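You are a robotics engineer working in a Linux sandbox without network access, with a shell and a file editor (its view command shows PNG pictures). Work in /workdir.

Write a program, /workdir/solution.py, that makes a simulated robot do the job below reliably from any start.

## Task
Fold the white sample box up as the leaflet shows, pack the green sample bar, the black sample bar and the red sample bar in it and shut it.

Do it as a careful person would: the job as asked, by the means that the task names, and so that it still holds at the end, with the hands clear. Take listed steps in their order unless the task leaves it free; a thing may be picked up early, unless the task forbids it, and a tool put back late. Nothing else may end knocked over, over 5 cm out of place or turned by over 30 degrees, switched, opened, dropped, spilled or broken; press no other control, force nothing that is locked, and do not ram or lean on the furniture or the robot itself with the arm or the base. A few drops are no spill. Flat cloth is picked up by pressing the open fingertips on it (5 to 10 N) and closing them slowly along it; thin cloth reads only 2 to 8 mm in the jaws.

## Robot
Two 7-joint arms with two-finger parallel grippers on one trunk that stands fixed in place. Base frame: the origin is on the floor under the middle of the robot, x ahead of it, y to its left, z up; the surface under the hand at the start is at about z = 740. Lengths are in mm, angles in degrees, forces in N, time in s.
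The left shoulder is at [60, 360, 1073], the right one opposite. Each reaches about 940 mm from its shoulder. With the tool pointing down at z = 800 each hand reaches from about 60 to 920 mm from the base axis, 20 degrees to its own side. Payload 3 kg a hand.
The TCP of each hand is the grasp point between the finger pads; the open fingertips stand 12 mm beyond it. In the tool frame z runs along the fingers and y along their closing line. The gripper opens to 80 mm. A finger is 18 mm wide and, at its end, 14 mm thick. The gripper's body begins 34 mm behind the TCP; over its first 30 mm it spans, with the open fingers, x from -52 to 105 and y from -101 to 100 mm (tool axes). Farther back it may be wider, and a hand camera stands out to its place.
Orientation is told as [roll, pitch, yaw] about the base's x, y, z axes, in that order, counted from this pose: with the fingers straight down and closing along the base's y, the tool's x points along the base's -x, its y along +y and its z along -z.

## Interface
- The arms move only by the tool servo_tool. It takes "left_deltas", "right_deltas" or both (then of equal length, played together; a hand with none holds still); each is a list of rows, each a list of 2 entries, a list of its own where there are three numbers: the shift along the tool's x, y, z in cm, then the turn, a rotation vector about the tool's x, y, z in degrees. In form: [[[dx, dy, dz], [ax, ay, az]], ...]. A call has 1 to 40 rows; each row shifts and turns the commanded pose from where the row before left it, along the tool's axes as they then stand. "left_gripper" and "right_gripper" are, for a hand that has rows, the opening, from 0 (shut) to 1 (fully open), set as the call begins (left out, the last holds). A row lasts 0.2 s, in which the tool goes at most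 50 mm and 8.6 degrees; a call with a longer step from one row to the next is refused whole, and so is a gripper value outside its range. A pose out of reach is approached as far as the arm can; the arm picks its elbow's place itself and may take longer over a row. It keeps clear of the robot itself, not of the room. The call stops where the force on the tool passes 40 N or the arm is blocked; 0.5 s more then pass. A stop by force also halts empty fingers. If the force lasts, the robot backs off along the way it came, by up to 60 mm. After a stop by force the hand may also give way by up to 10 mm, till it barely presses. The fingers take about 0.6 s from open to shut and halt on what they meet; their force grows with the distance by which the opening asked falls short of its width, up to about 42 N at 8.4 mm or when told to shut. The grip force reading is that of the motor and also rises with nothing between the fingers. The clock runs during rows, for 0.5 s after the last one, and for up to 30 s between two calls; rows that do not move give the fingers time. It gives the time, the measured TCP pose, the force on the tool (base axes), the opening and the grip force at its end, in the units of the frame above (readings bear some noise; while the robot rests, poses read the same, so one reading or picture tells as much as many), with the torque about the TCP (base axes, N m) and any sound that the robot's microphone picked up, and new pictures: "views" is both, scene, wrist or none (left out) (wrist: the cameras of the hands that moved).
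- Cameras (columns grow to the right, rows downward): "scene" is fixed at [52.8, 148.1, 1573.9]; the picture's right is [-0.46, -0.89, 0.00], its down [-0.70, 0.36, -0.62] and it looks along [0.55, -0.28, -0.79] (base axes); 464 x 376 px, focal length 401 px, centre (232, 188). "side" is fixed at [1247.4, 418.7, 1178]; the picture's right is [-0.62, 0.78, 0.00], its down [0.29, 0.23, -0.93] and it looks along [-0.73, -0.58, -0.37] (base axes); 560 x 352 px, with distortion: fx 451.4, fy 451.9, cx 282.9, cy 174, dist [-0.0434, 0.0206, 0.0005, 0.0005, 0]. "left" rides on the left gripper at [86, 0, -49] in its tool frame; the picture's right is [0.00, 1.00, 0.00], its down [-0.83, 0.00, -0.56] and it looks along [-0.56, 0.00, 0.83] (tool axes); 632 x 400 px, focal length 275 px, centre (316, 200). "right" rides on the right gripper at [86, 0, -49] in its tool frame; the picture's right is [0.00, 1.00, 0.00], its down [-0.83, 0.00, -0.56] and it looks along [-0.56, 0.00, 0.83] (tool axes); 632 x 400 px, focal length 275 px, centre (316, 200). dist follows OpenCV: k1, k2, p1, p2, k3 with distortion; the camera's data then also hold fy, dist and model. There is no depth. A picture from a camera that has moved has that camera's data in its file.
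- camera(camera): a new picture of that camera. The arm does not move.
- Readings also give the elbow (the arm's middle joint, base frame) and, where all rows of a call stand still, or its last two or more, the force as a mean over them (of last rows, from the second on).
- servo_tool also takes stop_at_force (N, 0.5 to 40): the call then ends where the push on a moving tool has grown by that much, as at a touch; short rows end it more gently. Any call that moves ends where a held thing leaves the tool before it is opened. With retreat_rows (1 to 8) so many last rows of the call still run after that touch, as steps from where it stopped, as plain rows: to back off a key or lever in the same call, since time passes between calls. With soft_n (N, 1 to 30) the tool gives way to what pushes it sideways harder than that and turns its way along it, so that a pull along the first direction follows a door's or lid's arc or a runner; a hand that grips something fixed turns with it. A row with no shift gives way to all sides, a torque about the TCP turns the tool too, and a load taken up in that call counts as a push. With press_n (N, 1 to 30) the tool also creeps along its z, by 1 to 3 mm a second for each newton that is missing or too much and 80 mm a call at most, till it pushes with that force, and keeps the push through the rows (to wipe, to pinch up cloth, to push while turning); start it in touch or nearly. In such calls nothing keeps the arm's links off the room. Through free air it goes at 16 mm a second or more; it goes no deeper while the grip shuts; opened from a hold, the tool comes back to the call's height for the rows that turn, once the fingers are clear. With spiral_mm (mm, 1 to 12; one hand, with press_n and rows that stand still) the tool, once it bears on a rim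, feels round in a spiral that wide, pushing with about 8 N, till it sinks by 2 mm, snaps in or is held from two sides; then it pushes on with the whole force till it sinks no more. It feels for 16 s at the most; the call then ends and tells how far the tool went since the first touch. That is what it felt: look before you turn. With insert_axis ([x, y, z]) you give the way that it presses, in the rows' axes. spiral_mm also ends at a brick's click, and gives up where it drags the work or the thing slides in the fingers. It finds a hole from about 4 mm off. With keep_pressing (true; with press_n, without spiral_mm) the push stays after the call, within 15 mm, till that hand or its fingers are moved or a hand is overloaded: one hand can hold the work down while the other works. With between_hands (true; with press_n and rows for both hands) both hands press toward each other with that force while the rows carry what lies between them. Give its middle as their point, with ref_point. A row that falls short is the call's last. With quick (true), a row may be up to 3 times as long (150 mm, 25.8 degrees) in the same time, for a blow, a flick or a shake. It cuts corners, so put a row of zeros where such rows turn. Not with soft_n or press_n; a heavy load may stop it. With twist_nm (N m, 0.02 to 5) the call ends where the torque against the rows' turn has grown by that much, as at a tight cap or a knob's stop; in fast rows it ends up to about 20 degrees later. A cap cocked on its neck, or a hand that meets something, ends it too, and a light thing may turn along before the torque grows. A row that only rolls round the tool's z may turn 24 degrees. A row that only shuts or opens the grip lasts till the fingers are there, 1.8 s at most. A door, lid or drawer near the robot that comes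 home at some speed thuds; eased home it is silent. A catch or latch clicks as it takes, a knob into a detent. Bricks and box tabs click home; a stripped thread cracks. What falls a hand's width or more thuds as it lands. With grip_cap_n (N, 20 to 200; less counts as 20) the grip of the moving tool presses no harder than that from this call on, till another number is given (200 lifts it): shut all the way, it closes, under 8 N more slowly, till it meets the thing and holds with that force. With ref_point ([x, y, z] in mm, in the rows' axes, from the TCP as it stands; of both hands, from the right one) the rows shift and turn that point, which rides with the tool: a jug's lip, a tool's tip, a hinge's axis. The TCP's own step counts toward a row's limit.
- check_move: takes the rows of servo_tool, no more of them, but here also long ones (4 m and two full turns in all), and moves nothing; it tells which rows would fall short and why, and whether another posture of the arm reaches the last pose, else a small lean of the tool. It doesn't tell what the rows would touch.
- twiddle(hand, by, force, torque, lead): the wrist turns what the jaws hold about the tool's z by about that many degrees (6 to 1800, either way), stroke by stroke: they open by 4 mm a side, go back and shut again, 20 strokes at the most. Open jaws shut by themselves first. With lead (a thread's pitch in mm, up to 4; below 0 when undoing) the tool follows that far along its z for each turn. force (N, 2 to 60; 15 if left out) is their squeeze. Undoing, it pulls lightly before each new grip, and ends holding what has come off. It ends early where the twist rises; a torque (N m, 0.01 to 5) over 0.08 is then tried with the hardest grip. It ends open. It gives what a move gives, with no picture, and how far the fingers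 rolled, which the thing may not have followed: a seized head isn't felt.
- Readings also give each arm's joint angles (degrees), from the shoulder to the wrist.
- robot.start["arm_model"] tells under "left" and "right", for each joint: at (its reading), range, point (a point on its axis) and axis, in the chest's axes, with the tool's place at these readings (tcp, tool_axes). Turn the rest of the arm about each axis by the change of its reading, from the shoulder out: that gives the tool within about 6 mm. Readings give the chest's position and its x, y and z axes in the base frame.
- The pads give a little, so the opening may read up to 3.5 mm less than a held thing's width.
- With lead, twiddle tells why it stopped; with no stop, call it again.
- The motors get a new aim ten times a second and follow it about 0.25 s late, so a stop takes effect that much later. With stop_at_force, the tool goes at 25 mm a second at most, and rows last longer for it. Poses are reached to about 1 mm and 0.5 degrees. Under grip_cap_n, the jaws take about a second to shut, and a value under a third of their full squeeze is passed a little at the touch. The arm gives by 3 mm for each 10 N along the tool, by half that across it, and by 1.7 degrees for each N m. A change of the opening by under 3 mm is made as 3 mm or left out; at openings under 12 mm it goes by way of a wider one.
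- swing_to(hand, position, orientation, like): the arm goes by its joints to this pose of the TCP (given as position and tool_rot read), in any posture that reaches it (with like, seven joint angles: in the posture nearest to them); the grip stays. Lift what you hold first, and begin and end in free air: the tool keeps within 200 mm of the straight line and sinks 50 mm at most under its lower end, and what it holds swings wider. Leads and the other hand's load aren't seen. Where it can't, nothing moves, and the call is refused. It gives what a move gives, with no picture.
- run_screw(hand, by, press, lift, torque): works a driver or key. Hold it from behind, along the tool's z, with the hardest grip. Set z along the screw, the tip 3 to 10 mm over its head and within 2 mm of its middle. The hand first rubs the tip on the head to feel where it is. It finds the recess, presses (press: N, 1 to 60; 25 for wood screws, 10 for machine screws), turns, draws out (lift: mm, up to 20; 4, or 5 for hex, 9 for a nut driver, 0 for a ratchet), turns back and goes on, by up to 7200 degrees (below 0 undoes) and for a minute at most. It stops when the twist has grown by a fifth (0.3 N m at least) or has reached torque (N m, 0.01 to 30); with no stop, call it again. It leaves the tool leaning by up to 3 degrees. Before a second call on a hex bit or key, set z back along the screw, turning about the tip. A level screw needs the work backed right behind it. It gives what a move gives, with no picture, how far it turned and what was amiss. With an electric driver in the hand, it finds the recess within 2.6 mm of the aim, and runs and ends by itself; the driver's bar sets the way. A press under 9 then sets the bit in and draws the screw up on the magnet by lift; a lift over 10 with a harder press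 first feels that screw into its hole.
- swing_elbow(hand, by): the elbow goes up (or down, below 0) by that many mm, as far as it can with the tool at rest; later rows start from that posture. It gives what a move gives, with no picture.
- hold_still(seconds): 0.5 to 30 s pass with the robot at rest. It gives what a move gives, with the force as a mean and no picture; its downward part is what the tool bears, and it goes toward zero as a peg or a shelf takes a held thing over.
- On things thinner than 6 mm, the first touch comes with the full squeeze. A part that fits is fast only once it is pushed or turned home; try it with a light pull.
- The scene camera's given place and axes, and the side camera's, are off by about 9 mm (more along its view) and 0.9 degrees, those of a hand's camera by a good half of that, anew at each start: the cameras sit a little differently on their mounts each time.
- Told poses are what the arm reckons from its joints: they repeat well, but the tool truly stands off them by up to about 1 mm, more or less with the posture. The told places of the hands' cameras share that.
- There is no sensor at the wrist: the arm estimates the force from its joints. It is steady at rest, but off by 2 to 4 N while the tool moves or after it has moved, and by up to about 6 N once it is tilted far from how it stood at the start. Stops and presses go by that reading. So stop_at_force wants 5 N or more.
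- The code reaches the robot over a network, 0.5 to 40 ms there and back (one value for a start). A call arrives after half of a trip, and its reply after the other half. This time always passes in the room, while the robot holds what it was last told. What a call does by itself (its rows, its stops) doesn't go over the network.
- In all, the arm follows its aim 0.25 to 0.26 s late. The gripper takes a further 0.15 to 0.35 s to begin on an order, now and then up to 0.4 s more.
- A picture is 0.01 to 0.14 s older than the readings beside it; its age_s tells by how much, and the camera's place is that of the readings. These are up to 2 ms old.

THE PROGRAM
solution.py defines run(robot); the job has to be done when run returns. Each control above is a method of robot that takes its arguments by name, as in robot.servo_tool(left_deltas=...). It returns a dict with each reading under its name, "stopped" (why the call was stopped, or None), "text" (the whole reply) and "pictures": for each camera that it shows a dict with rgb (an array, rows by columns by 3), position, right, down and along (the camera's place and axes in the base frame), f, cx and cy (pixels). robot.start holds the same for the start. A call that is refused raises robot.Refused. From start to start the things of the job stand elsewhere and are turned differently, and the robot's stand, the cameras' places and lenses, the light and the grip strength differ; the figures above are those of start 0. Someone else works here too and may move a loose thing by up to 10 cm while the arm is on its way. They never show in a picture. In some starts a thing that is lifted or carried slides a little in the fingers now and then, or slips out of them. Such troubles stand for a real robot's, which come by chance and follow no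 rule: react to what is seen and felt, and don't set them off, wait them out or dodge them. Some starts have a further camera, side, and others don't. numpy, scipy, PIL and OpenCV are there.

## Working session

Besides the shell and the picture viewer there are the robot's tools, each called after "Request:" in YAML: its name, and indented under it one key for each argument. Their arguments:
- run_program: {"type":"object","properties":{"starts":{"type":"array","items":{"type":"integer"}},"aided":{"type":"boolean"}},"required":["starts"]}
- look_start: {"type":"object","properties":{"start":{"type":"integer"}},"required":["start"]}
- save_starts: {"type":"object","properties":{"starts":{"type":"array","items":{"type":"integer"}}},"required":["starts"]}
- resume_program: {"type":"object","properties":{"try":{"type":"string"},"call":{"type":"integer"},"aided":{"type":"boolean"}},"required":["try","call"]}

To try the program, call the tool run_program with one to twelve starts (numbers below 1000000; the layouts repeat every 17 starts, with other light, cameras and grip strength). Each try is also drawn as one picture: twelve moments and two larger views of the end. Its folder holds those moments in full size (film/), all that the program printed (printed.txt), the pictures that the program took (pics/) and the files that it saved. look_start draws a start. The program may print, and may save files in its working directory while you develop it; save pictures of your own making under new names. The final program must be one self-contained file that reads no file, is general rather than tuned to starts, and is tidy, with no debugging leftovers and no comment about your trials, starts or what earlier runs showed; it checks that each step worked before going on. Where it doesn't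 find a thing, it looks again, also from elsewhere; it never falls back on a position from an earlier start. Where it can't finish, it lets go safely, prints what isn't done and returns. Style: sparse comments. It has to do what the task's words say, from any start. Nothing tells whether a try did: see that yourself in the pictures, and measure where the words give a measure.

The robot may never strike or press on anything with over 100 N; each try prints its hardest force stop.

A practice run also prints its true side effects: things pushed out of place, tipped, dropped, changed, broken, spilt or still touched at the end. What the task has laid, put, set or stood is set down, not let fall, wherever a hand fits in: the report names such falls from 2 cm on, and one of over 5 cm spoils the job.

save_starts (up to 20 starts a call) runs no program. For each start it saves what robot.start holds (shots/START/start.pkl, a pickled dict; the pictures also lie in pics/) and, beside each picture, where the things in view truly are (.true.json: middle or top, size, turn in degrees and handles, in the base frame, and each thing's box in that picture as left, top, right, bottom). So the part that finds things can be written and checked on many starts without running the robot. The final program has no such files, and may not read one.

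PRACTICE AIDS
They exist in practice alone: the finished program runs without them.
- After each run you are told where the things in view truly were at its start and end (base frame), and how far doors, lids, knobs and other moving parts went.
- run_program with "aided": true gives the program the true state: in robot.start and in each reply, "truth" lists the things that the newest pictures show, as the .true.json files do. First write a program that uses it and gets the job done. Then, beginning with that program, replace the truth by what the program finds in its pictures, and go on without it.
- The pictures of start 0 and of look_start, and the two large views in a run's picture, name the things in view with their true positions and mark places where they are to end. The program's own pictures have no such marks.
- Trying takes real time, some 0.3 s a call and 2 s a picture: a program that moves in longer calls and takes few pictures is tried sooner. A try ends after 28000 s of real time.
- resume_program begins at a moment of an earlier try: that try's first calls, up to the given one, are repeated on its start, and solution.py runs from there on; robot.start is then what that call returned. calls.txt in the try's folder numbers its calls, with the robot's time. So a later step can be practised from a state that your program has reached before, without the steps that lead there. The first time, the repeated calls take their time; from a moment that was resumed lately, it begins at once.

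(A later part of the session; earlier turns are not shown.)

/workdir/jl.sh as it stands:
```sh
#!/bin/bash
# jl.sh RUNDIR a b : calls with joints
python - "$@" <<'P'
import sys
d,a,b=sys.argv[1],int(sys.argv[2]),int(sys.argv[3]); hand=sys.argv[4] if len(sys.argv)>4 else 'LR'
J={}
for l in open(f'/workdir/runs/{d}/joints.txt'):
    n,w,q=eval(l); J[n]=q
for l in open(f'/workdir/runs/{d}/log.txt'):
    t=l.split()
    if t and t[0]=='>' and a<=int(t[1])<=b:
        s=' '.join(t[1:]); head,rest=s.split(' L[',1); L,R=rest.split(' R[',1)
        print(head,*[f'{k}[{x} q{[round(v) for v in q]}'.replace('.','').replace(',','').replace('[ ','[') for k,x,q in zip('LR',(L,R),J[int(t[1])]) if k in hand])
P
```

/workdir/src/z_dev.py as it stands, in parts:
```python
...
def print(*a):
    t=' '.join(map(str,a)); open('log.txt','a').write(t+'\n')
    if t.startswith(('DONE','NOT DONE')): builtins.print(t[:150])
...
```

```bash
cd /workdir && cat src/z_dev.py | head -120; cat mk.py
```

```text
# ---- dev shim
import pickle, time, copy, builtins
def print(*a):
    t=' '.join(map(str,a)); open('log.txt','a').write(t+'\n')
    if t.startswith(('DONE','NOT DONE')): builtins.print(t[:150])
NAMES={'front':'front wall','top':'wall top','inner':'inner wall','back':'back wall','lid':'lid','flap':'lid flap'}
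SHORT={'front':'fw','top':'wt','inner':'iw','back':'bw','lid':'lid','flap':'lf'}
for s_,n_,c_ in ((1,'right','+'),(-1,'left','-')):
    NAMES.update({('side',s_):n_+' side',('wing',s_):n_+' lid wing',('ear',s_,1):n_+' front ear',('ear',s_,-1):n_+' back ear'})
    SHORT.update({('side',s_):'s'+c_,('wing',s_):'w'+c_,('ear',s_,1):'fe'+c_,('ear',s_,-1):'be'+c_})
np.set_printoptions(precision=0,suppress=True,linewidth=200)
def truebox(T,old=None):
    b=T.get('white sample box')
    if b is None: return old
    c=np.array(b['centre'][:2]); d=[]
    for a,z in (('right side','left side'),('right front ear','left front ear'),('right back ear','left back ear')):
        a,z=(T.get('white sample box '+k) for k in (a,z))
        if a and z and abs(a['now']-z['now'])<20: d.append(np.array(a['pivot'][:2])-z['pivot'][:2])
    y0=wrap(b['yaw']-90,180); yaw=bearing(np.sum(d,0))-90 if d else y0
    return Frame(*c,np.clip(yaw,y0-.5,y0+.5))
TRIES=0
CAMS=['scene','right']
class Spy:
    def __init__(s,robot,n=0):
        s.r=robot; s.start=robot.start; s.Refused=robot.Refused; s.n=n; s.T={}; s.all={}; s.shots=[]; s.t=0; s.verbose=False
    def __getattr__(s,name):
        f=getattr(s.r,name)
        def g(**k):
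            s.n+=1; r=f(**k); s.t=r.get('time',s.t)
            if name=='camera':
                new={t['name']:t for t in r.get('truth',[])}; s.T.update(new); s.all.update(new); s.shots.append((s.n,k['camera']))
            else:
                s.T={}
                if r.get('stopped') and not (s.job.doing.startswith('packing') and 'as was asked' in r['stopped']): print('   !',s.n,r['stopped'][:70])
                if 'out of reach' in r.get('text',''): print('   ?',s.n,[l[:300] for l in r['text'].splitlines() if 'out of reach' in l])
                if 'passed its limit' in (r.get('stopped') or ''):
                    for h in HANDS: print('     ',HANDS[h],np.array(r[HANDS[h]+'_position']),np.array(r[HANDS[h]+'_joint angles']),np.array(r[HANDS[h]+'_ft_force']),np.array(r[HANDS[h]+'_moment'])*10)
                    for c in ('scene','side'):
                        if c in s.start['pictures'] or s.verbose:
                            try: s.n+=1; s.r.camera(camera=c)
                            except s.Refused: s.n-=1
                if s.job.box is not None:
                    b=s.job.box; import traceback
                    w=[x for x in traceback.extract_stack()[:-1] if x.name not in('go','move','servo','grip','wait','<lambda>','lean','g','bear_on','<genexpr>')][-1]
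                    o=''
                    for h in HANDS:
                        if 1:
                            R=Rotation.from_euler('xyz',r[HANDS[h]+'_tool_rot'],degrees=True).as_matrix()@DOWN
                            o+=f" {HANDS[h][0].upper()}{b.local(r[HANDS[h]+'_position']+R@TIP)} F{np.array(r[HANDS[h]+'_ft_force'])@b.axes} g{r[HANDS[h]+'_grip_width']:.0f}"
                    if s.verbose>1:
                        T={}
                        for c in ['scene','side','right'][:s.verbose-1 if w.name not in('hold_down','view','straighten') else 0]:
                            if c in s.start['pictures'] or c in CAMS: q=s.r.camera(camera=c); s.n+=1; T.update({t['name']:t for t in q.get('truth',[])})
                        o+=' '+' '.join(f"{SHORT[p]}={T['white sample box '+NAMES[p]]['now']:.0f}" for p in WATCH if 'white sample box '+NAMES[p] in T)
                        if 'white sample box' in T: o+=f" box{b.local(T['white sample box']['centre'])[:2]}"
                    print('     >',s.n,w.name,' '.join(o.split()),*[l for l in r['text'].splitlines() if 'heard' in l])
                    open('joints.txt','a').write(repr((s.n,w.name,[list(map(float,r[HANDS[h]+'_joint angles'])) for h in HANDS]))+'\n')
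            return r
        return g
def run(robot):
    state=None
    RESUME=min(RESUMES,key=lambda r:abs(float([l for l in open(f'/workdir/runs/{r[0]}/calls.txt') if l.split()[0]==str(r[1])][0].split()[1])-robot.start['time']),default=None)
    if RESUME: state=[l for l in pickle.load(open(f'/workdir/runs/{RESUME[0]}/looks.pkl','rb')) if l['call']<=RESUME[1]][-1]
    spy=Spy(robot,RESUME[1] if RESUME else 0); job=spy.job=Job(spy); job.doing='survey'; job.attempt=0; E=job.eyes; looks=[]; last={}
    true_angle=dict.fromkeys(HINGES,0.0)
    KEEP=('box','angle','seen','bars','left_edge','near_edge','locked','leaflets')
    def truth_box(pictures,box,angle,*a):
        angle=angle[0] if isinstance(angle,list) else angle
        return truebox(spy.T,box),{p:float(spy.T.get('white sample box '+NAMES[p],{'now':angle[p]})['now']) for p in HINGES}
    def truth_bar(pictures,name,*a,**k):
        t=spy.T.get(name+' sample bar')
        if t is None: print('   no truth for',name); t=spy.all.get(name+' sample bar')
        return t and Bar(*t['centre'][:2],a[1].yaw+wrap(t['yaw']+90-a[1].yaw,180),t['foot_top_z'][0]-TABLE)
    if 'box' in TRUTH: E.read_box=truth_box
    if 'bar' in TRUTH: E.find_bar=truth_bar
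    elif 'truth' in robot.start:
        fb=E.find_bar
        def find_bar(pictures,name,*a,**k):
            b=fb(pictures,name,*a,**k); t=spy.T.get(name+' sample bar')
            if t:
                e=None if b is None else np.r_[b.xy-t['centre'][:2],b.z+TABLE-t['foot_top_z'][0],wrap(b.yaw-t['yaw']-90,180)]
                if (e is not None and np.abs(e).max()>5) or (e is None and (len(pictures)==1 or t['centre'][0]<job.box.xy[0]+170)): print('   bar error',spy.n,name,e,t['centre'],t['tilt'])
            return b
        E.find_bar=find_bar
    look=job.look
    def look2(**k):
        before=dict(box=(*job.box.xy,job.box.yaw),angle=dict(job.angle)); t0=time.process_time(); look(**k); cpu=time.process_time()-t0
        tb,ta=truth_box(None,job.box,job.angle) if spy.T else (job.box,job.angle)
        ch=' '.join(f'{SHORT[p]}={ta[p]:.0f}' for p in HINGES if abs(ta[p]-last.get(p,0))>=3)
        for p in HINGES:
            if abs(ta[p]-last.get(p,0))>=3: last[p]=ta[p]
        err=' '.join(f'{SHORT[p]}{job.angle[p]-ta[p]:+.0f}' for p in HINGES if abs(job.angle[p]-ta[p])>(8 if p not in ('top','inner') else 25))
        e=np.r_[job.box.xy-tb.xy,job.box.yaw-tb.yaw]
        if np.abs(e*[1,1,2]).max()>2.4: err+=f' box{e}'
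        print(spy.n,f'{spy.t:.0f}s',job.doing.split(' ',1)[-1][-14:],job.attempt,f'({tb.xy[0]:.0f},{tb.xy[1]:.0f},{tb.yaw:.0f})',ch,'ERR '+err if err else '',f'cpu{cpu:.0f}' if cpu>20 else '')
        looks.append(dict(call=spy.n,shots=spy.shots[-len(job.pictures):],before=before,truth=dict(spy.T),doing=job.doing,cams={h:dict(copy.deepcopy(vars(c))) for h,c in E.cameras.items()},clicks=job.arms.clicks,
            state={k:dump(getattr(job,k,None)) for k in KEEP}))
        pickle.dump(looks,open('looks.pkl','wb'))
    def dump(x):
        if isinstance(x,Bar): return ('B',*x.values)
        if isinstance(x,Frame): return ('F',*x.xy,x.yaw,x.z)
        if isinstance(x,dict): return {k:dump(v) for k,v in x.items()}
        return [dump(v) for v in x] if isinstance(x,list) else x
    def undump(x):
        if isinstance(x,tuple): return (Frame if x[0]=='F' else Bar)(*x[1:])
        if isinstance(x,dict): return {k:undump(v) for k,v in x.items()}
        return [undump(v) for v in x] if isinstance(x,list) else x
    job.look=look2
    pic=E.picture; shots=[]
    def picture(h):
        p=pic(h); shots.append((spy.n,h,job.doing,{k:v for k,v in spy.T.items() if 'bar' in k or 'leaflet' in k or k=='white sample box'})); pickle.dump(shots,open('shots.pkl','wb')); return p
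    E.picture=picture
    fl=E.find_leaflets
    def find_leaflets(P):
        L=fl(P); l=spy.all.get('sample box leaflet'); l=l and Frame(*l['centre'][:2],l['yaw']+180); (len(L)<2 or l is None or np.linalg.norm(L[0].world((211,0,0))[:2]-l.world((211,96.5,0))[:2])>8) and print('   leaflets',[x.world((211,0,0))[:2] for x in L],l and (l.world((211,96.5,0))[:2],round(wrap(l.yaw)))); return L
    E.find_leaflets=find_leaflets
    step=job.step
    def step2(name,*a,**k):
        if any(x in name for x in STOP): raise Stuck('dev stop')
"python mk.py [truth=box,bar] [resume=RUN:CALL] [stop=a,b] [verbose=a:1,b:2] [watch=bw,lid] | final"
import sys
o=dict(a.split('=') for a in sys.argv[1:] if '=' in a); L=lambda k:[x for x in o.get(k,'').split(',') if x]
src=''.join(open(f'/workdir/src/{f}.py').read() for f in ('a_base','b_eyes','c_job'))
if 'final' not in sys.argv:
    r=[(x.split(':')[0],int(x.split(':')[1])) for x in L('resume')]
    src+=open('/workdir/src/z_dev.py').read()+f"\nTRUTH={L('truth')}; RESUMES={r}; STOP={L('stop')}; VERBOSE={ {x.split(':')[0]:int(x.split(':')[1]) for x in L('verbose')} }\nWATCH=[p for p in HINGES if SHORT[p] in {L('watch')}]\n"
src+=f"TRIES={o['tries']}\n" if 'tries' in o else ''
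src+=open(o['exp']).read() if 'exp' in o else ''
compile(src,'solution.py','exec'); open('/workdir/solution.py','w').write(src)
```

```bash
cd /workdir && python mk.py stop=turning
```

```text
(no output)
```

Request:
run_program:
  starts: [212,213]
  aided: true

```text
start 212: the program ran to its end; ended at 158 s after 75 calls; force stops 0; side effects: none; picture: runs/111_start212/film.png
truly, at the start (base frame, mm): white sample box middle [569.0, -18.0, 741.0], turned 99.0 degrees; green sample bar middle [831.0, 69.0, 749.0], turned 25.0 degrees; white sample box inside top [567.0, -18.0, 743.0], turned 99.0 degrees; black sample bar middle [819.0, -60.0, 749.0], turned -30.0 degrees; red sample bar middle [818.0, -175.0, 749.0], turned 96.0 degrees; sample box leaflet middle [564.0, -351.0, 873.0], turned -169.0 degrees; white sample box right front ear middle [651.0, 114.0, 741.0], turned to -0.0 degrees (shut 90.0, open 0.0); white sample box right side middle [551.0, 99.0, 741.0], turned to 0.0 degrees (shut 90.0, open 0.0); white sample box left back ear middle [490.0, -149.0, 741.0], turned to 0.0 degrees (shut 90.0, open 0.0); white sample box wall top middle [691.0, 1.0, 741.0], turned to -0.0 degrees (shut 90.0, open 0.0); white sample box front wall middle [666.0, -3.0, 741.0], turned to -0.0 degrees (shut 90.0, open 0.0); white sample box inner wall middle [715.0, 4.0, 741.0], turned to 0.0 degrees (shut 90.0, open 0.0); white sample box left side middle [586.0, -134.0, 741.0], turned to 0.0 degrees (shut 90.0, open 0.0); white sample box left lid wing middle [393.0, -153.0, 741.0], turned to 0.0 degrees (shut 90.0, open 0.0); white sample box right back ear middle [455.0, 85.0, 741.0], turned to 0.0 degrees (shut 90.0, open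 0.0); white sample box back wall middle [472.0, -32.0, 741.0], turned to -0.0 degrees (shut 90.0, open 0.0)
truly, at the end (base frame, mm): white sample box middle [502.0, 57.0, 742.0], turned 91.0 degrees; green sample bar middle [831.0, 69.0, 749.0], turned 25.0 degrees; white sample box inside top [501.0, 57.0, 743.0], turned 91.0 degrees; black sample bar middle [819.0, -60.0, 749.0], turned -30.0 degrees; red sample bar middle [818.0, -175.0, 749.0], turned 96.0 degrees; white sample box right side middle [500.0, 158.0, 763.0], turned to 80.3 degrees (shut 90.0, open 0.0); white sample box left back ear middle [407.0, -46.0, 762.0], turned to -1.2 degrees (shut 90.0, open 0.0); white sample box right back ear middle [402.0, 156.0, 763.0], turned to -0.9 degrees (shut 90.0, open 0.0); white sample box left side middle [505.0, -43.0, 763.0], turned to 79.0 degrees (shut 90.0, open 0.0); white sample box right front ear middle [600.0, 160.0, 763.0], turned to -0.9 degrees (shut 90.0, open 0.0); white sample box left front ear middle [605.0, -41.0, 762.0], turned to -1.2 degrees (shut 90.0, open 0.0); white sample box back wall middle [404.0, 55.0, 742.0], turned to -0.0 degrees (shut 90.0, open 0.0); white sample box left lid wing middle [311.0, -55.0, 742.0], turned to 0.1 degrees (shut 90.0, open 0.0); white sample box right lid wing middle [306.0, 161.0, 742.0], turned to 0.0 degrees (shut 90.0, open 0.0); white sample box lid middle [311.0, 53.0, 742.0], turned to -0.0 degrees (shut 90.0, open 0.0); white sample box front wall middle [600.0, 60.0, 742.0], turned to 0.0 degrees (shut 90.0, open 0.0)
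truly, parts that move: white sample box right front ear turns from 90 (shut) to 0 (open) degrees: -0 at the start, -7.4 to -0 on the way, -0.9 at the end; white sample box right side turns from 90 (shut) to 0 (open) degrees: 0 at the start, -0.8 to 137.9 on the way, 80.3 at the end; white sample box left back ear turns from 90 (shut) to 0 (open) degrees: 0 at the start, -2.6 to 0 on the way, -1.2 at the end; white sample box wall top turns from 90 (shut) to 0 (open) degrees: -0 at the start, -0 to 0.1 on the way, 0.1 at the end; white sample box front wall turns from 90 (shut) to 0 (open) degrees: -0 at the start, -0 to -0 on the way, 0 at the end; white sample box inner wall turns from 90 (shut) to 0 (open) degrees: 0 at the start, 0 to 0 on the way, -0 at the end; white sample box left side turns from 90 (shut) to 0 (open) degrees: 0 at the start, 0 to 135.7 on the way, 79 at the end; white sample box left lid wing turns from 90 (shut) to 0 (open) degrees: 0 at the start, 0 to 0.1 on the way, 0.1 at the end
NOT DONE folding up a side dev stop

start 213: the program ran to its end; ended at 157 s after 75 calls; force stops 0; side effects: none; picture: runs/111_start213/film.png
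truly, at the start (base frame, mm): white sample box middle [578.0, -132.0, 741.0], turned 101.0 degrees; green sample bar middle [801.0, 40.0, 749.0], turned 77.0 degrees; white sample box inside top [576.0, -132.0, 743.0], turned 101.0 degrees; black sample bar middle [830.0, -33.0, 749.0], turned 86.0 degrees; red sample bar middle [820.0, -295.0, 749.0], turned 172.0 degrees; sample box leaflet middle [544.0, -394.0, 873.0], turned -172.0 degrees; white sample box left back ear middle [506.0, -267.0, 741.0], turned to 0.0 degrees (shut 90.0, open 0.0); white sample box left lid wing middle [409.0, -277.0, 741.0], turned to 0.0 degrees (shut 90.0, open 0.0); white sample box back wall middle [482.0, -151.0, 741.0], turned to -0.0 degrees (shut 90.0, open 0.0); white sample box lid middle [391.0, -170.0, 741.0], turned to 0.0 degrees (shut 90.0, open 0.0); white sample box left side middle [602.0, -248.0, 741.0], turned to 0.0 degrees (shut 90.0, open 0.0); white sample box right side middle [555.0, -16.0, 741.0], turned to 0.0 degrees (shut 90.0, open 0.0); white sample box right front ear middle [653.0, 3.0, 741.0], turned to -0.0 degrees (shut 90.0, open 0.0); white sample box right back ear middle [459.0, -36.0, 741.0], turned to 0.0 degrees (shut 90.0, open 0.0); white sample box lid flap middle [304.0, -187.0, 741.0], turned to 0.0 degrees (shut 90.0, open 0.0); white sample box right lid wing middle [366.0, -64.0, 741.0], turned to 0.0 degrees (shut 90.0, open 0.0)
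truly, at the end (base frame, mm): white sample box middle [504.0, 6.0, 742.0], turned 92.0 degrees; green sample bar middle [801.0, 40.0, 749.0], turned 77.0 degrees; white sample box inside top [502.0, 6.0, 743.0], turned 92.0 degrees; black sample bar middle [830.0, -33.0, 749.0], turned 86.0 degrees; red sample bar middle [820.0, -295.0, 749.0], turned 172.0 degrees; white sample box right side middle [501.0, 106.0, 763.0], turned to 80.9 degrees (shut 90.0, open 0.0); white sample box right back ear middle [403.0, 103.0, 763.0], turned to -1.0 degrees (shut 90.0, open 0.0); white sample box left back ear middle [410.0, -98.0, 762.0], turned to -1.2 degrees (shut 90.0, open 0.0); white sample box left side middle [507.0, -95.0, 763.0], turned to 79.3 degrees (shut 90.0, open 0.0); white sample box right front ear middle [601.0, 109.0, 763.0], turned to -1.0 degrees (shut 90.0, open 0.0); white sample box left front ear middle [607.0, -92.0, 763.0], turned to -1.1 degrees (shut 90.0, open 0.0); white sample box back wall middle [406.0, 3.0, 742.0], turned to 0.0 degrees (shut 90.0, open 0.0); white sample box left lid wing middle [313.0, -109.0, 742.0], turned to 0.1 degrees (shut 90.0, open 0.0); white sample box right lid wing middle [306.0, 108.0, 742.0], turned to 0.4 degrees (shut 90.0, open 0.0); sample box leaflet middle [544.0, -394.0, 873.0], turned -172.0 degrees; white sample box lid middle [313.0, 0.0, 742.0], turned to -0.0 degrees (shut 90.0, open 0.0)
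truly, parts that move: white sample box left back ear turns from 90 (shut) to 0 (open) degrees: 0 at the start, -3.8 to 0 on the way, -1.2 at the end; white sample box left lid wing turns from 90 (shut) to 0 (open) degrees: 0 at the start, 0 to 0.1 on the way, 0.1 at the end; white sample box back wall turns from 90 (shut) to 0 (open) degrees: -0 at the start, -0 to -0 on the way, 0 at the end; white sample box lid turns from 90 (shut) to 0 (open) degrees: 0 at the start, 0 to 0 on the way, -0 at the end; white sample box left side turns from 90 (shut) to 0 (open) degrees: 0 at the start, 0 to 136.2 on the way, 79.3 at the end; white sample box right side turns from 90 (shut) to 0 (open) degrees: 0 at the start, -0.5 to 138.9 on the way, 80.9 at the end; white sample box right front ear turns from 90 (shut) to 0 (open) degrees: -0 at the start, -9.5 to -0 on the way, -1 at the end; white sample box right back ear turns from 90 (shut) to 0 (open) degrees: 0 at the start, -9.5 to 0 on the way, -1 at the end
NOT DONE folding up a side dev stop
```

```bash
cd /workdir && paste <(sed -n 28,100p runs/110_start212/calls.txt) <(sed -n 28,100p runs/110_start213/calls.txt) | column -t | head -75; ./jl.sh 111_start212 34 75 | cut -c1-220
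```

```text
34 lift_edge L[34 157 -1] F[-1 1 1] g0 q[14 30 3 134 -5 16 24] R[-34 -44 5] F[-5 -3 22] g0 q[34 34 8 128 22 12 -73]
35 lift_edge L[34 154 -0] F[-1 1 0] g0 q[14 30 3 134 -5 16 24] R[-33 -44 5] F[-5 -3 22] g0 q[34 34 8 128 22 12 -73]
36 lift_edge L[34 153 -0] F[-0 5 0] g0 q[14 30 3 134 -6 16 24] R[-33 -44 5] F[-5 -3 21] g0 q[34 34 8 128 22 12 -73]
37 lift_edge L[34 153 -1] F[-0 11 1] g0 q[14 30 3 134 -6 17 25] R[-33 -45 5] F[-4 -3 22] g0 q[33 34 8 128 22 12 -74]
38 lift_edge L[34 152 -1] F[1 13 1] g0 q[15 30 3 134 -6 17 25] R[-33 -45 5] F[-4 -4 22] g0 q[33 34 8 128 22 12 -74]
39 fold_over L[35 85 25] F[-2 4 8] g0 q[20 29 4 130 -5 22 30] R[-33 -45 5] F[-3 -4 21] g0 q[33 34 8 128 22 12 -74]
40 fold_over L[35 85 25] F[-1 3 8] g0 q[20 29 4 130 -5 22 31] R[-33 -45 5] F[-3 -4 21] g0 q[33 34 8 128 22 12 -74]
41 fold_over L[35 147 109] F[-1 -0 1] g0 q[13 14 6 137 -2 30 22] R[-33 -45 5] F[-3 -3 22] g0 q[33 34 8 128 22 12 -74]
42 view L[-44 137 280] F[-0 0 1] g0 q[16 -17 7 143 3 54 -68] R[-55 -133 280] F[1 0 2] g0 q[35 -8 0 134 0 54 -55]
45 drag L[29 20 70] F[-2 0 -0] g0 q[19 25 11 129 10 22 -69] R[-196 -4 70] F[2 -1 1] g0 q[48 15 10 147 17 10 -51]
46 drag L[28 21 9] F[-1 1 1] g0 q[19 34 11 127 9 16 -69] R[-195 -5 9] F[1 1 2] g0 q[46 27 12 144 17 2 -52]
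47 drag L[28 21 5] F[-3 2 8] g0 q[19 34 11 126 9 15 -69] R[-195 -4 4] F[-1 0 6] g0 q[46 28 12 144 17 1 -52]
48 drag L[28 21 5] F[-4 2 10] g0 q[19 35 11 126 9 15 -69] R[-195 -4 4] F[-2 -1 11] g0 q[46 28 12 144 16 1 -52]
49 slide_box L[22 26 5] F[-2 -0 8] g0 q[17 34 12 128 9 14 -71] R[-202 9 4] F[2 -3 12] g0 q[50 28 10 143 18 1 -49]
50 view L[-51 135 280] F[-1 0 0] g0 q[12 -19 11 145 4 54 -70] R[-50 -135 280] F[1 0 1] g0 q[39 -9 -3 135 0 54 -54]
53 hold_down L[-35 69 106] F[-2 1 0] g0 q[16 9 14 146 24 20 -82] R[35 -160 95] F[0 2 2] g0 q[40 21 -12 129 7 31 22]
54 hold_down L[-34 44 10] F[-2 0 0] g0 q[18 28 15 140 26 7 -84] R[35 -160 95] F[1 1 3] g0 q[40 21 -12 129 7 31 22]
55 hold_down L[-34 44 5] F[-4 -0 6] g0 q[18 28 15 140 26 7 -84] R[35 -160 95] F[0 1 3] g0 q[40 21 -12 129 7 31 22]
56 hold_down L[-34 44 5] F[-6 1 16] g0 q[17 29 16 140 26 7 -85] R[35 -160 95] F[0 1 3] g0 q[40 21 -12 129 7 31 22]
57 hold_down L[-34 44 5] F[-8 2 22] g0 q[17 29 16 140 26 7 -85] R[35 -160 96] F[0 0 3] g0 q[40 21 -12 129 7 31 22]
58 lift_edge L[-34 44 5] F[-8 2 22] g0 q[17 29 16 140 26 7 -85] R[35 -160 45] F[0 -0 0] g0 q[39 28 -10 128 10 26 21]
59 lift_edge L[-34 44 5] F[-7 2 22] g0 q[17 29 16 140 26 7 -85] R[36 -160 5] F[0 1 0] g0 q[37 33 -8 126 11 22 20]
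60 lift_edge L[-34 44 5] F[-7 2 21] g0 q[17 29 16 140 26 7 -85] R[36 -160 0] F[1 1 3] g0 q[37 34 -8 126 11 21 20]
61 lift_edge L[-34 44 5] F[-7 1 21] g0 q[17 29 16 140 26 6 -85] R[35 -156 2] F[1 -0 0] g0 q[38 34 -8 125 11 21 20]
62 lift_edge L[-34 44 5] F[-6 1 21] g0 q[17 29 16 140 26 6 -85] R[36 -156 0] F[0 -1 2] g0 q[37 34 -8 125 11 21 20]
63 lift_edge L[-34 44 5] F[-6 1 21] g0 q[17 29 16 140 26 6 -85] R[36 -153 0] F[0 -1 1] g0 q[38 34 -8 125 11 21 20]
64 lift_edge L[-34 44 5] F[-6 2 21] g0 q[17 29 16 140 26 6 -85] R[35 -153 0] F[1 -5 1] g0 q[38 34 -8 125 11 22 21]
65 lift_edge L[-33 44 5] F[-6 2 21] g0 q[17 29 16 140 26 6 -85] R[36 -152 0] F[1 -10 3] g0 q[38 34 -8 125 11 21 21]
66 lift_edge L[-33 44 5] F[-6 3 21] g0 q[17 29 16 140 26 6 -85] R[37 -152 0] F[2 -12 3] g0 q[38 35 -8 125 11 22 21]
67 lift_edge L[-33 45 5] F[-6 4 21] g0 q[17 29 15 140 26 6 -85] R[37 -151 0] F[3 -13 2] g0 q[38 35 -8 124 11 22 21]
68 lift_edge L[-33 45 5] F[-6 4 21] g0 q[17 29 15 140 26 6 -85] R[37 -151 0] F[3 -13 3] g0 q[38 35 -8 124 11 22 21]
69 fold_over L[-33 46 5] F[-6 6 21] g0 q[17 29 15 140 26 6 -85] R[36 -84 26] F[1 -1 8] g0 q[28 34 7 119 -8 27 40]
70 fold_over L[-33 45 5] F[-5 5 21] g0 q[17 29 15 140 26 6 -85] R[36 -84 26] F[1 -1 8] g0 q[28 34 7 119 -8 27 40]
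71 fold_over L[-33 45 5] F[-5 5 21] g0 q[17 29 15 140 26 6 -85] R[35 -148 109] F[1 0 0] g0 q[21 19 8 128 -5 33 32]
72 view L[-48 136 280] F[-1 0 1] g0 q[16 -18 7 144 3 54 -69] R[-51 -135 280] F[0 -0 1] g0 q[18 -9 17 135 3 54 -57]
73 straighten L[-48 136 280] F[-1 -1 1] g0 q[16 -18 7 144 3 54 -69] R[-50 -135 280] F[0 1 1] g0 q[33 -9 2 135 0 54 -55]bash: column: command not found
```

```bash
cd /workdir && for s in 212 213; do echo $s; awk '$1>=30 && $1<=100 {printf "%s:%s%s ", $1,$2,($4=="servo_tool"?"":"("substr($4,1,4)")")} END{print ""}' runs/110_start$s/calls.txt; done; awk '$1>=30 && $1<=100 {printf "%s:%s%s ", $1,$2,($4=="servo_tool"?"":"("substr($4,1,4)")")} END{print ""}' runs/111_start212/calls.txt
```

```text
212
30:45.7 31:45.7(came) 32:45.7(came) 33:52.8 34:55.7 35:57.7 36:59.0 37:60.9 38:63.8 39:63.8(came) 40:63.8(came) 41:69.0 42:73.6 43:75.5 44:77.0 45:78.4 46:79.3 47:81.4 48:83.7 49:86.0 50:87.0 51:88.3 52:89.6 53:90.9 54:92.0 55:98.7 56:104.2(hold) 57:107.3 58:111.0 59:111.0(came) 60:111.1(came) 61:122.1 62:127.5 63:129.4 64:130.9 65:132.2 66:133.2 67:135.3 68:137.6 69:140.1 70:141.4 71:142.8 72:144.1 73:151.1 74:156.6(hold) 75:159.7 76:163.4 77:163.4(came) 78:163.5(came) 79:174.6 80:179.2 81:181.1 82:182.4 83:183.5 84:184.8 85:186.5 86:188.0 87:194.3 88:199.8(hold) 89:202.6 90:205.6 91:207.5(swin) 92:207.6(came) 93:207.6(came) 94:217.7 95:222.3 96:224.2 97:225.6 98:226.7 99:228.7 100:230.4 
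213
30:44.4(came) 31:46.1 32:46.1(came) 33:46.1(came) 34:53.7 35:56.6 36:58.5 37:59.6 38:62.1 39:64.9 40:64.9(came) 41:64.9(came) 42:70.4 43:75.0 44:76.9 45:78.4 46:79.7 47:80.6 48:82.7 49:85.0 50:87.3 51:88.7 52:90.0 53:91.3 54:92.4 55:93.5 56:100.5 57:106.0(hold) 58:109.0 59:112.8 60:114.2(swin) 61:114.2(came) 62:114.2(came) 63:124.4 64:127.3 65:129.2 66:130.3 67:131.4 68:134.2 69:134.2(came) 70:134.2(came) 71:139.7 72:145.0 73:146.9 74:148.4 75:149.5 76:150.4 77:152.5 78:154.8 79:157.3 80:158.7 81:159.9 82:161.2 83:162.3 84:169.6 85:175.1(hold) 86:178.2 87:182.6 88:182.6(came) 89:182.6(came) 90:193.3 91:197.9 92:199.8 93:201.1 94:202.2 95:203.5 96:205.1 97:206.6 98:213.4 99:218.9(hold) 100:221.6 
30:53.6 31:54.5 32:56.7 33:59.0 34:61.3 35:62.6 36:63.9 37:65.2 38:66.4 39:73.1 40:78.6(hold) 41:81.7 42:85.4 43:85.4(came) 44:85.4(came) 45:95.0 46:98.0 47:99.9 48:101.2 49:102.3 50:105.2 51:105.2(came) 52:105.3(came) 53:111.1 54:115.7 55:117.6 56:119.2 57:120.5 58:122.1 59:124.3 60:126.6 61:129.1 62:130.2 63:131.5 64:132.9 65:134.2 66:135.5 67:136.6 68:137.7 69:144.8 70:150.3(hold) 71:152.6 72:156.3 73:157.6(swin) 74:157.6(came) 75:157.6(came) 
```

```bash
cd /workdir && for d in 110_start212 110_start213 111_start212 111_start213; do echo $d; awk '$1<=40 {printf "%s:%s%s ", $1,$2,($4=="servo_tool"?"":"("substr($4,1,4)")")} END{print ""}' runs/$d/calls.txt; done; ./jl.sh 111_start212 15 27 | cut -c1-220;  ./jl.sh 111_start213 15 27 | cut -c1-220
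```

```text
110_start212
1:1.1 2:4.5 3:4.5(came) 4:4.5(came) 5:8.2 6:8.2(came) 7:8.2(came) 8:13.8 9:15.1(swin) 10:15.1(came) 11:15.2(came) 12:18.0 13:18.0(came) 14:18.0(came) 15:23.0 16:23.0(came) 17:23.0(came) 18:27.9 19:30.8 20:32.8 21:34.1 22:35.9 23:37.6 24:38.7 25:40.4 26:41.5 27:43.9 28:43.9(came) 29:43.9(came) 30:45.7 31:45.7(came) 32:45.7(came) 33:52.8 34:55.7 35:57.7 36:59.0 37:60.9 38:63.8 39:63.8(came) 40:63.8(came) 
110_start213
1:1.4 2:4.8 3:4.8(came) 4:4.8(came) 5:8.4 6:8.4(came) 7:8.4(came) 8:14.0 9:14.0(came) 10:14.0(came) 11:16.8 12:16.8(came) 13:16.8(came) 14:21.1 15:22.2(swin) 16:22.2(came) 17:22.2(came) 18:27.1 19:30.0 20:31.9 21:33.2 22:34.3 23:36.5 24:38.1 25:39.3 26:41.0 27:42.1 28:44.4 29:44.4(came) 30:44.4(came) 31:46.1 32:46.1(came) 33:46.1(came) 34:53.7 35:56.6 36:58.5 37:59.6 38:62.1 39:64.9 40:64.9(came) 
111_start212
1:1.1 2:4.5 3:4.5(came) 4:4.5(came) 5:8.2 6:8.2(came) 7:8.2(came) 8:13.8 9:15.1(swin) 10:15.1(came) 11:15.2(came) 12:17.9 13:17.9(came) 14:18.0(came) 15:22.8 16:22.8(came) 17:22.8(came) 18:27.3 19:30.2 20:32.1 21:33.5 22:36.2 23:38.9 24:38.9(came) 25:39.0(came) 26:44.3 27:48.9 28:50.8 29:52.3 30:53.6 31:54.5 32:56.7 33:59.0 34:61.3 35:62.6 36:63.9 37:65.2 38:66.4 39:73.1 40:78.6(hold) 
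111_start213
1:1.4 2:4.7 3:4.7(came) 4:4.8(came) 5:8.4 6:8.4(came) 7:8.4(came) 8:13.9 9:13.9(came) 10:14.0(came) 11:16.7 12:16.7(came) 13:16.7(came) 14:21.2 15:22.3(swin) 16:22.3(came) 17:22.3(came) 18:26.7 19:29.6 20:31.5 21:32.8 22:36.5 23:39.3 24:39.3(came) 25:39.3(came) 26:43.7 27:46.7 28:48.6 29:49.7 30:51.2 31:53.9 32:53.9(came) 33:53.9(came) 34:59.3 35:63.9 36:65.8 37:67.3 38:68.6 39:69.7 40:70.6 
15 view L[-29 140 280] F[-1 -0 0] g0 q[24 -2 4 127 0 55 -63] R[-70 -126 280] F[1 1 2] g0 q[15 -5 10 130 1 55 -66]
18 drag L[109 20 69] F[-1 -0 -0] g0 q[24 43 4 95 9 37 -62] R[-115 -4 70] F[1 -1 2] g0 q[20 20 17 138 10 18 -71]
19 drag L[109 19 9] F[-1 0 -0] g0 q[24 50 5 92 8 32 -62] R[-115 -4 9] F[0 1 2] g0 q[22 30 15 136 8 10 -71]
20 drag L[109 19 5] F[-3 1 6] g0 q[24 51 5 92 8 32 -62] R[-115 -4 4] F[-0 0 6] g0 q[22 31 15 135 8 10 -71]
21 drag L[109 19 4] F[-5 2 9] g0 q[24 51 5 92 8 32 -62] R[-115 -4 4] F[-2 -1 11] g0 q[22 31 15 135 7 10 -71]
22 slide_box L[54 85 5] F[1 -2 8] g0 q[17 41 9 112 8 23 -74] R[-171 95 4] F[1 -4 11] g0 q[41 32 10 134 10 7 -51]
23 view L[-50 135 279] F[-0 0 1] g0 q[16 -19 7 145 3 54 -69] R[-50 -135 280] F[1 0 2] g0 q[34 -9 1 135 0 54 -55]
26 hold_down L[34 160 95] F[-2 1 2] g0 q[12 15 6 137 -3 28 22] R[-35 -70 105] F[1 0 0] g0 q[32 17 6 135 20 23 -71]
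27 hold_down L[34 160 94] F[-1 1 2] g0 q[11 15 6 138 -3 28 22] R[-35 -45 10] F[-0 0 2] g0 q[34 33 8 128 22 13 -73]
15 straighten L[-23 142 280] F[1 0 -1] g0 q[29 9 9 113 -2 58 -52] R[-76 -123 280] F[1 1 -2] g0 q[4 -10 7 136 2 54 -80]
18 drag L[110 20 69] F[-0 2 -2] g0 q[31 54 5 75 4 44 -48] R[-116 -4 70] F[0 -2 -0] g0 q[10 14 15 147 20 19 -95]
19 drag L[110 20 9] F[-1 1 -0] g0 q[31 61 5 72 4 40 -48] R[-117 -4 9] F[1 2 1] g0 q[10 25 16 144 20 10 -97]
20 drag L[111 20 5] F[-2 1 4] g0 q[31 62 5 71 4 40 -48] R[-116 -4 4] F[1 1 5] g0 q[10 26 15 144 20 10 -97]
21 drag L[111 20 5] F[-3 3 8] g0 q[31 62 5 71 4 40 -48] R[-116 -4 4] F[-1 1 12] g0 q[10 26 15 144 20 9 -97]
22 slide_box L[63 149 5] F[-0 -2 7] g0 q[21 44 10 107 5 25 -67] R[-165 171 4] F[3 -5 8] g0 q[39 28 11 140 24 5 -66]
23 view L[-49 135 281] F[0 1 -0] g0 q[18 -15 11 141 4 54 -64] R[-50 -135 281] F[1 -0 0] g0 q[37 -13 -6 139 -2 54 -58]
26 drag L[109 20 68] F[-3 1 0] g0 q[20 37 10 108 4 31 -59] R[-116 -3 70] F[2 -2 -1] g0 q[41 16 5 144 26 15 -76]
27 drag L[109 20 7] F[-3 3 -3] g0 q[21 44 10 106 3 25 -60] R[-116 -3 9] F[1 1 0] g0 q[37 27 9 141 32 7 -82]
```

```bash
cd /workdir && cat > peek.py <<'E'
def run(robot):
    print(robot.start['text'][:1500])
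E
cp peek.py solution.py; cat src/z_dev.py | sed -n 120,170p
```

```text
        if any(x in name for x in STOP): raise Stuck('dev stop')
        if TRIES: k['tries']=TRIES
        spy.verbose=max([v for x,v in VERBOSE.items() if x in name],default=0); step(name,*a,**k)
    job.step=step2
    try: RESUME and max(VERBOSE.values(),default=0)>2 and (robot.camera(camera='side'),CAMS.append('side'),setattr(spy,'n',spy.n+1))
    except robot.Refused: pass
    if state:
        for k,v in state['state'].items(): setattr(job,k,undump(v))
        for h in HANDS: vars(E.cameras[h]).update(state['cams'][h])
        job.arms.clicks=state['clicks']; job.survey=lambda:None
        if 'front' in state['doing'] and not job.locked: job.mishaps=[{'front': 45, 'top': 50, 'inner': i} for i in (20, 60)]
    try: experiment(job,spy) if 'experiment' in globals() else job.work(); print('DONE',round(spy.t))
    except (Stuck,Blocked,robot.Refused) as why: job.let_go(); print('NOT DONE',job.doing,why)
    except Exception as why:
        import traceback; print(traceback.format_exc()[-900:]); print('NOT DONE crash',repr(why))
```

Request:
resume_program:
  try: "110_start212"
  call: 22
  aided: true

```text
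start 212: the program ran to its end; ended at 36 s after 0 calls; force stops 1, the hardest at 40 N; side effects: carton front is still touched; carton back is still touched; picture: runs/112_start212/film.png
truly, at the start (base frame, mm): white sample box middle [569.0, -18.0, 741.0], turned 99.0 degrees; green sample bar middle [831.0, 69.0, 749.0], turned 25.0 degrees; white sample box inside top [567.0, -18.0, 743.0], turned 99.0 degrees; black sample bar middle [819.0, -60.0, 749.0], turned -30.0 degrees; red sample bar middle [818.0, -175.0, 749.0], turned 96.0 degrees; sample box leaflet middle [564.0, -351.0, 873.0], turned -169.0 degrees; white sample box right front ear middle [651.0, 114.0, 741.0], turned to -0.0 degrees (shut 90.0, open 0.0); white sample box right side middle [551.0, 99.0, 741.0], turned to 0.0 degrees (shut 90.0, open 0.0); white sample box left back ear middle [490.0, -149.0, 741.0], turned to 0.0 degrees (shut 90.0, open 0.0); white sample box wall top middle [691.0, 1.0, 741.0], turned to -0.0 degrees (shut 90.0, open 0.0); white sample box front wall middle [666.0, -3.0, 741.0], turned to -0.0 degrees (shut 90.0, open 0.0); white sample box inner wall middle [715.0, 4.0, 741.0], turned to 0.0 degrees (shut 90.0, open 0.0); white sample box left side middle [586.0, -134.0, 741.0], turned to 0.0 degrees (shut 90.0, open 0.0); white sample box left lid wing middle [393.0, -153.0, 741.0], turned to 0.0 degrees (shut 90.0, open 0.0); white sample box right back ear middle [455.0, 85.0, 741.0], turned to 0.0 degrees (shut 90.0, open 0.0); white sample box back wall middle [472.0, -32.0, 741.0], turned to -0.0 degrees (shut 90.0, open 0.0)
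truly, at the end (base frame, mm): white sample box middle [534.0, 22.0, 742.0], turned 96.0 degrees; green sample bar middle [831.0, 69.0, 749.0], turned 25.0 degrees; white sample box inside top [532.0, 22.0, 743.0], turned 96.0 degrees; black sample bar middle [819.0, -60.0, 749.0], turned -30.0 degrees; red sample bar middle [818.0, -175.0, 749.0], turned 96.0 degrees; white sample box back wall middle [436.0, 12.0, 741.0], turned to -0.0 degrees (shut 90.0, open 0.0); white sample box front wall middle [632.0, 31.0, 742.0], turned to -0.0 degrees (shut 90.0, open 0.0); white sample box wall top middle [656.0, 34.0, 742.0], turned to 0.1 degrees (shut 90.0, open 0.0); white sample box inner wall middle [681.0, 36.0, 742.0], turned to 0.0 degrees (shut 90.0, open 0.0); white sample box lid middle [343.0, 3.0, 741.0], turned to 0.0 degrees (shut 90.0, open 0.0); white sample box right front ear middle [622.0, 149.0, 742.0], turned to 0.0 degrees (shut 90.0, open 0.0); white sample box right back ear middle [425.0, 130.0, 742.0], turned to 0.0 degrees (shut 90.0, open 0.0); white sample box left back ear middle [448.0, -105.0, 742.0], turned to 0.0 degrees (shut 90.0, open 0.0); white sample box right lid wing middle [330.0, 111.0, 742.0], turned to 0.1 degrees (shut 90.0, open 0.0); white sample box left lid wing middle [351.0, -105.0, 742.0], turned to 0.1 degrees (shut 90.0, open 0.0); white sample box left front ear middle [645.0, -86.0, 742.0], turned to 0.0 degrees (shut 90.0, open 0.0)
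truly, parts that move: white sample box right front ear turns from 90 (shut) to 0 (open) degrees: -0 at the start, -0 to -0 on the way, 0 at the end; white sample box right side turns from 90 (shut) to 0 (open) degrees: 0 at the start, 0 to 0 on the way, 0 at the end; white sample box left back ear turns from 90 (shut) to 0 (open) degrees: 0 at the start, 0 to 0 on the way, 0 at the end; white sample box wall top turns from 90 (shut) to 0 (open) degrees: -0 at the start, -0 to 0.1 on the way, 0.1 at the end; white sample box front wall turns from 90 (shut) to 0 (open) degrees: -0 at the start, -0 to -0 on the way, -0 at the end; white sample box inner wall turns from 90 (shut) to 0 (open) degrees: 0 at the start, 0 to 0 on the way, 0 at the end; white sample box left side turns from 90 (shut) to 0 (open) degrees: 0 at the start, 0 to 0 on the way, 0 at the end; white sample box left lid wing turns from 90 (shut) to 0 (open) degrees: 0 at the start, 0 to 0.1 on the way, 0.1 at the end
time: 35.9
left_position: [639.4, 53.2, 756.8]
left_tool_rot: [0.2, -10.1, -86.5]
left_ft_force: [-1.4, -0.2, 0.8]
left_moment: [-0.09, 0.06, 0.31]
left_grip_width: 0.0
left_grip_force: 34.4
left_joint angles: [19.6, 44.9, 7.8, 104.2, 7.5, 26.3, -68.2]
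left_elbow: [321.1, 254.9, 1238.9]
right_position: [417.6, 10.9, 756.2]
right_tool_rot: [0.1, -9.7, 93.9]
right_ft_force: [0.6, 1.5, 1.7]
right_moment: [-0.12, 0.12, -0.13]
right_grip_width: 0.0
right_grip_force: 0.1
right_joint angles: [32.7, 31.0, 12.2, 135.2, 8.9, 8.4, -59.8]
right_elbow: [245.9, -220.0, 1302.0]
left joints allow a turn about the tool's z of: [180.0, -220.0]
right joints allow a turn about the tool's z of: [220.0, -200.0]
chest position: [0.0, -0.1, 1072.9]
chest axes: [[1.0, 0.0001, 0.0], [-0.0001, 1.0, 0.0], [0.0, 0.0, 1.0]]
stops so far: 1, the hardest at 40 N
stopped in row 7 (right hand): the force on the tool passed its limit at 40 N (the readings are from after the stop); the commanded pose is now the measured one
```

```bash
cd /workdir && cp solution_110.py solution.py
```

```text
(no output)
```

```bash
cd /workdir && for d in 110_start218 110_start215; do echo $d; awk '$1>=300 {printf "%s:%s%s ", $1,$2,($4=="servo_tool"?"":"("substr($4,1,1)")")} END{print ""}' runs/$d/calls.txt; done; ls runs/110_start218/pics | tail -60 | tr '\n' ' '
```

```text
110_start218
300:685.5(c) 301:692.7 302:692.7(c) 303:692.8(c) 304:696.8 305:696.8(c) 306:696.9(c) 307:701.0 308:703.1 309:705.2 310:706.8 311:708.5 312:710.1 313:712.6 314:712.6(c) 315:712.7(c) 316:715.2 317:720.5 318:720.5(c) 319:722.8 320:724.2 321:727.2 322:729.4 323:731.1 324:733.0 325:734.7 326:739.0 327:739.1(c) 328:739.1(c) 329:740.8 330:740.9(c) 331:740.9(c) 332:745.9 333:751.2 334:751.2(c) 335:753.7 336:755.1 337:758.2 338:759.9 339:762.4 340:766.8 341:766.8(c) 342:766.8(c) 343:769.5 344:773.0 345:773.0(c) 346:774.1 347:776.6 348:778.9 349:783.7 350:784.9 351:787.6 352:789.7 353:792.0 354:795.3 355:796.9(s) 356:796.9(c) 357:797.0(c) 358:799.9 359:804.8 360:804.9(c) 361:806.6 362:808.0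 363:810.8 364:812.5 365:814.7 366:818.6 367:818.6(c) 368:818.6(c) 369:821.1 370:824.6 371:824.7(c) 372:825.6 373:828.1 374:830.2 375:834.2 376:835.4 377:837.9 378:839.8 379:842.1 380:845.5 381:845.5(c) 382:845.5(c) 383:850.9 384:852.3 385:853.1 386:855.4 387:857.7 388:861.0 389:861.0(c) 390:861.1(c) 391:864.8 392:870.3 393:870.3(c) 394:871.3 395:873.8 396:875.9 397:883.2 398:884.4 399:886.0 400:887.7 401:890.0 402:893.4 403:895.4(s) 404:895.4(c) 405:895.5(c) 406:900.3 407:908.1 408:909.6 409:910.9 410:912.2 411:913.5 412:918.1 413:920.0 414:921.6 415:923.9 416:925.2(s) 417:926.6(s) 418:926.6(c) 419:926.7(c) 420:928.4 421:928.4(c) 422:928.5(c) 423:940.5 424:941.9 425:944.2 426:946.1 427:947.2 428:950.5 429:953.9 430:956.9 431:959.4(h) 432:961.3 433:963.2 434:964.7 435:966.3 436:967.6 437:968.7 438:970.2 439:973.6 440:975.0(s) 441:975.0(c) 442:975.1(c) 443:976.8 444:976.8(c) 445:976.9(c) 
110_start215
300:624.5 301:626.9 302:629.2 303:630.6 304:631.9 305:633.2 306:634.6 307:635.7 308:636.9 309:638.0 310:646.5 311:649.9 312:655.4(h) 313:657.9 314:661.9 315:663.9(s) 316:663.9(c) 317:664.0(c) 318:670.5 319:675.0 320:676.9 321:678.4 322:680.0 323:681.1 324:682.1 325:684.2 326:686.5 327:688.9 328:690.2 329:691.6 330:692.9 331:694.0 332:699.0 333:701.3 334:705.1 335:705.9(s) 336:705.9(c) 337:706.0(c) 338:712.5 339:717.0 340:718.9 341:720.5 342:721.8 343:722.8 344:724.9 345:727.2 346:729.6 347:730.5 348:731.9 349:733.2 350:734.5 351:735.7 352:740.6 353:743.0 354:746.5 355:747.3(s) 356:747.3(c) 357:747.4(c) 358:752.9 359:755.5 360:757.6 361:760.0 362:761.8 363:770.4 364:772.1 365:777.7(h) 366:781.0 367:782.8 368:784.1 369:786.2 370:787.0(s) 371:787.0(c) 372:787.1(c) 373:794.1 374:795.7(s) 375:795.8(c) 376:795.8(c) 377:800.0 378:800.0(c) 379:800.1(c) 380:804.3 381:806.5 382:808.8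 383:810.5 384:812.3 385:813.9 386:816.3 387:816.3(c) 388:816.4(c) 389:819.2 390:824.7 391:824.8(c) 392:826.8 393:828.3 394:831.2 395:833.0 396:836.3 397:840.6 398:840.7(c) 399:840.7(c) 400:843.6 401:847.7 402:847.8(c) 403:848.8 404:851.2 405:853.4 406:856.9 407:858.1 408:860.7 409:862.5 410:864.8 411:868.2 412:869.3(s) 413:869.3(c) 414:869.4(c) 415:872.1 416:877.4 417:877.5(c) 418:879.4 419:880.8 420:883.7 421:885.6 422:888.2 423:892.5 424:892.6(c) 425:892.6(c) 426:895.6 427:899.2 428:899.2(c) 429:900.2 430:902.7 431:904.9 432:908.8 433:910.0 434:912.5 435:914.2 436:916.6 437:919.9 438:921.3(s) 439:921.4(c) 440:921.4(c) 441:926.9 442:928.4 443:929.1 444:931.4 445:933.9 446:937.3 447:937.3(c) 448:937.4(c) 449:941.9 450:947.6 451:947.6(c) 452:950.1 453:951.5 454:955.0 455:955.7 456:957.5 457:959.2 458:963.2 459:963.2(c) 460:963.2(c) 461:965.0 462:965.0(c) 463:965.1(c) 464:971.4 465:971.4(c) 466:971.4(c) 467:975.4 468:975.4(c) 469:975.5(c) 470:977.7 471:983.2 472:983.3(c) 473:985.8 474:987.2 475:990.4 476:992.1 477:995.6 478:999.8 479:999.8(c) 480:999.9(c) 481:1002.6 482:1006.1 483:1006.2(c) 484:1007.1 485:1009.6 486:1011.8 487:1015.9 488:1017.1 489:1019.6 490:1021.4 491:1023.7 492:1027.0 493:1027.1(c) 494:1027.1(c) 495:1031.8 496:1039.6 497:1041.1 498:1042.5 499:1043.8 500:1045.2 501:1049.7 502:1051.7 503:1053.2 504:1055.5 505:1057.1(s) 506:1058.3(s) 507:1058.3(c) 508:1058.4(c) 509:1060.2 510:1061.5(s) 511:1061.5(c) 512:1061.5(c) 513:1074.9 514:1076.3 515:1077.8 516:1079.8 517:1080.9 518:1084.3 519:1087.6 520:1090.2 521:1092.8(h) 522:1094.7 523:1096.7 524:1098.0 525:1099.5 526:1101.1 527:1102.4 528:1103.5 529:1105.1 530:1108.4 531:1108.5(c) 532:1108.5(c) 533:1110.3 534:1110.3(c) 535:1110.4(c) 
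364_right.json 364_right.png 373_left.json 373_left.png 374_right.json 374_right.png 376_left.json 376_left.png 377_right.json 377_right.png 380_right.json 380_right.png 388_left.json 388_left.png 389_right.json 389_right.png 392_right.json 392_right.png 403_left.json 403_left.png 404_right.json 404_right.png 408_right.json 408_right.png 415_left.json 415_left.png 416_right.json 416_right.png 419_right.json 419_right.png 429_left.json 429_left.png 430_right.json 430_right.png 438_left.json 438_left.png 439_right.json 439_right.png 442_right.json 442_right.png 453_left.json 453_left.png 454_right.json 454_right.png 468_left.json 468_left.png 469_right.json 469_right.png 471_left.json 471_left.png 472_right.json 472_right.png 492_left.json 492_left.png 493_right.json 493_right.png 495_left.json 495_left.png 496_right.json 496_right.png 
```

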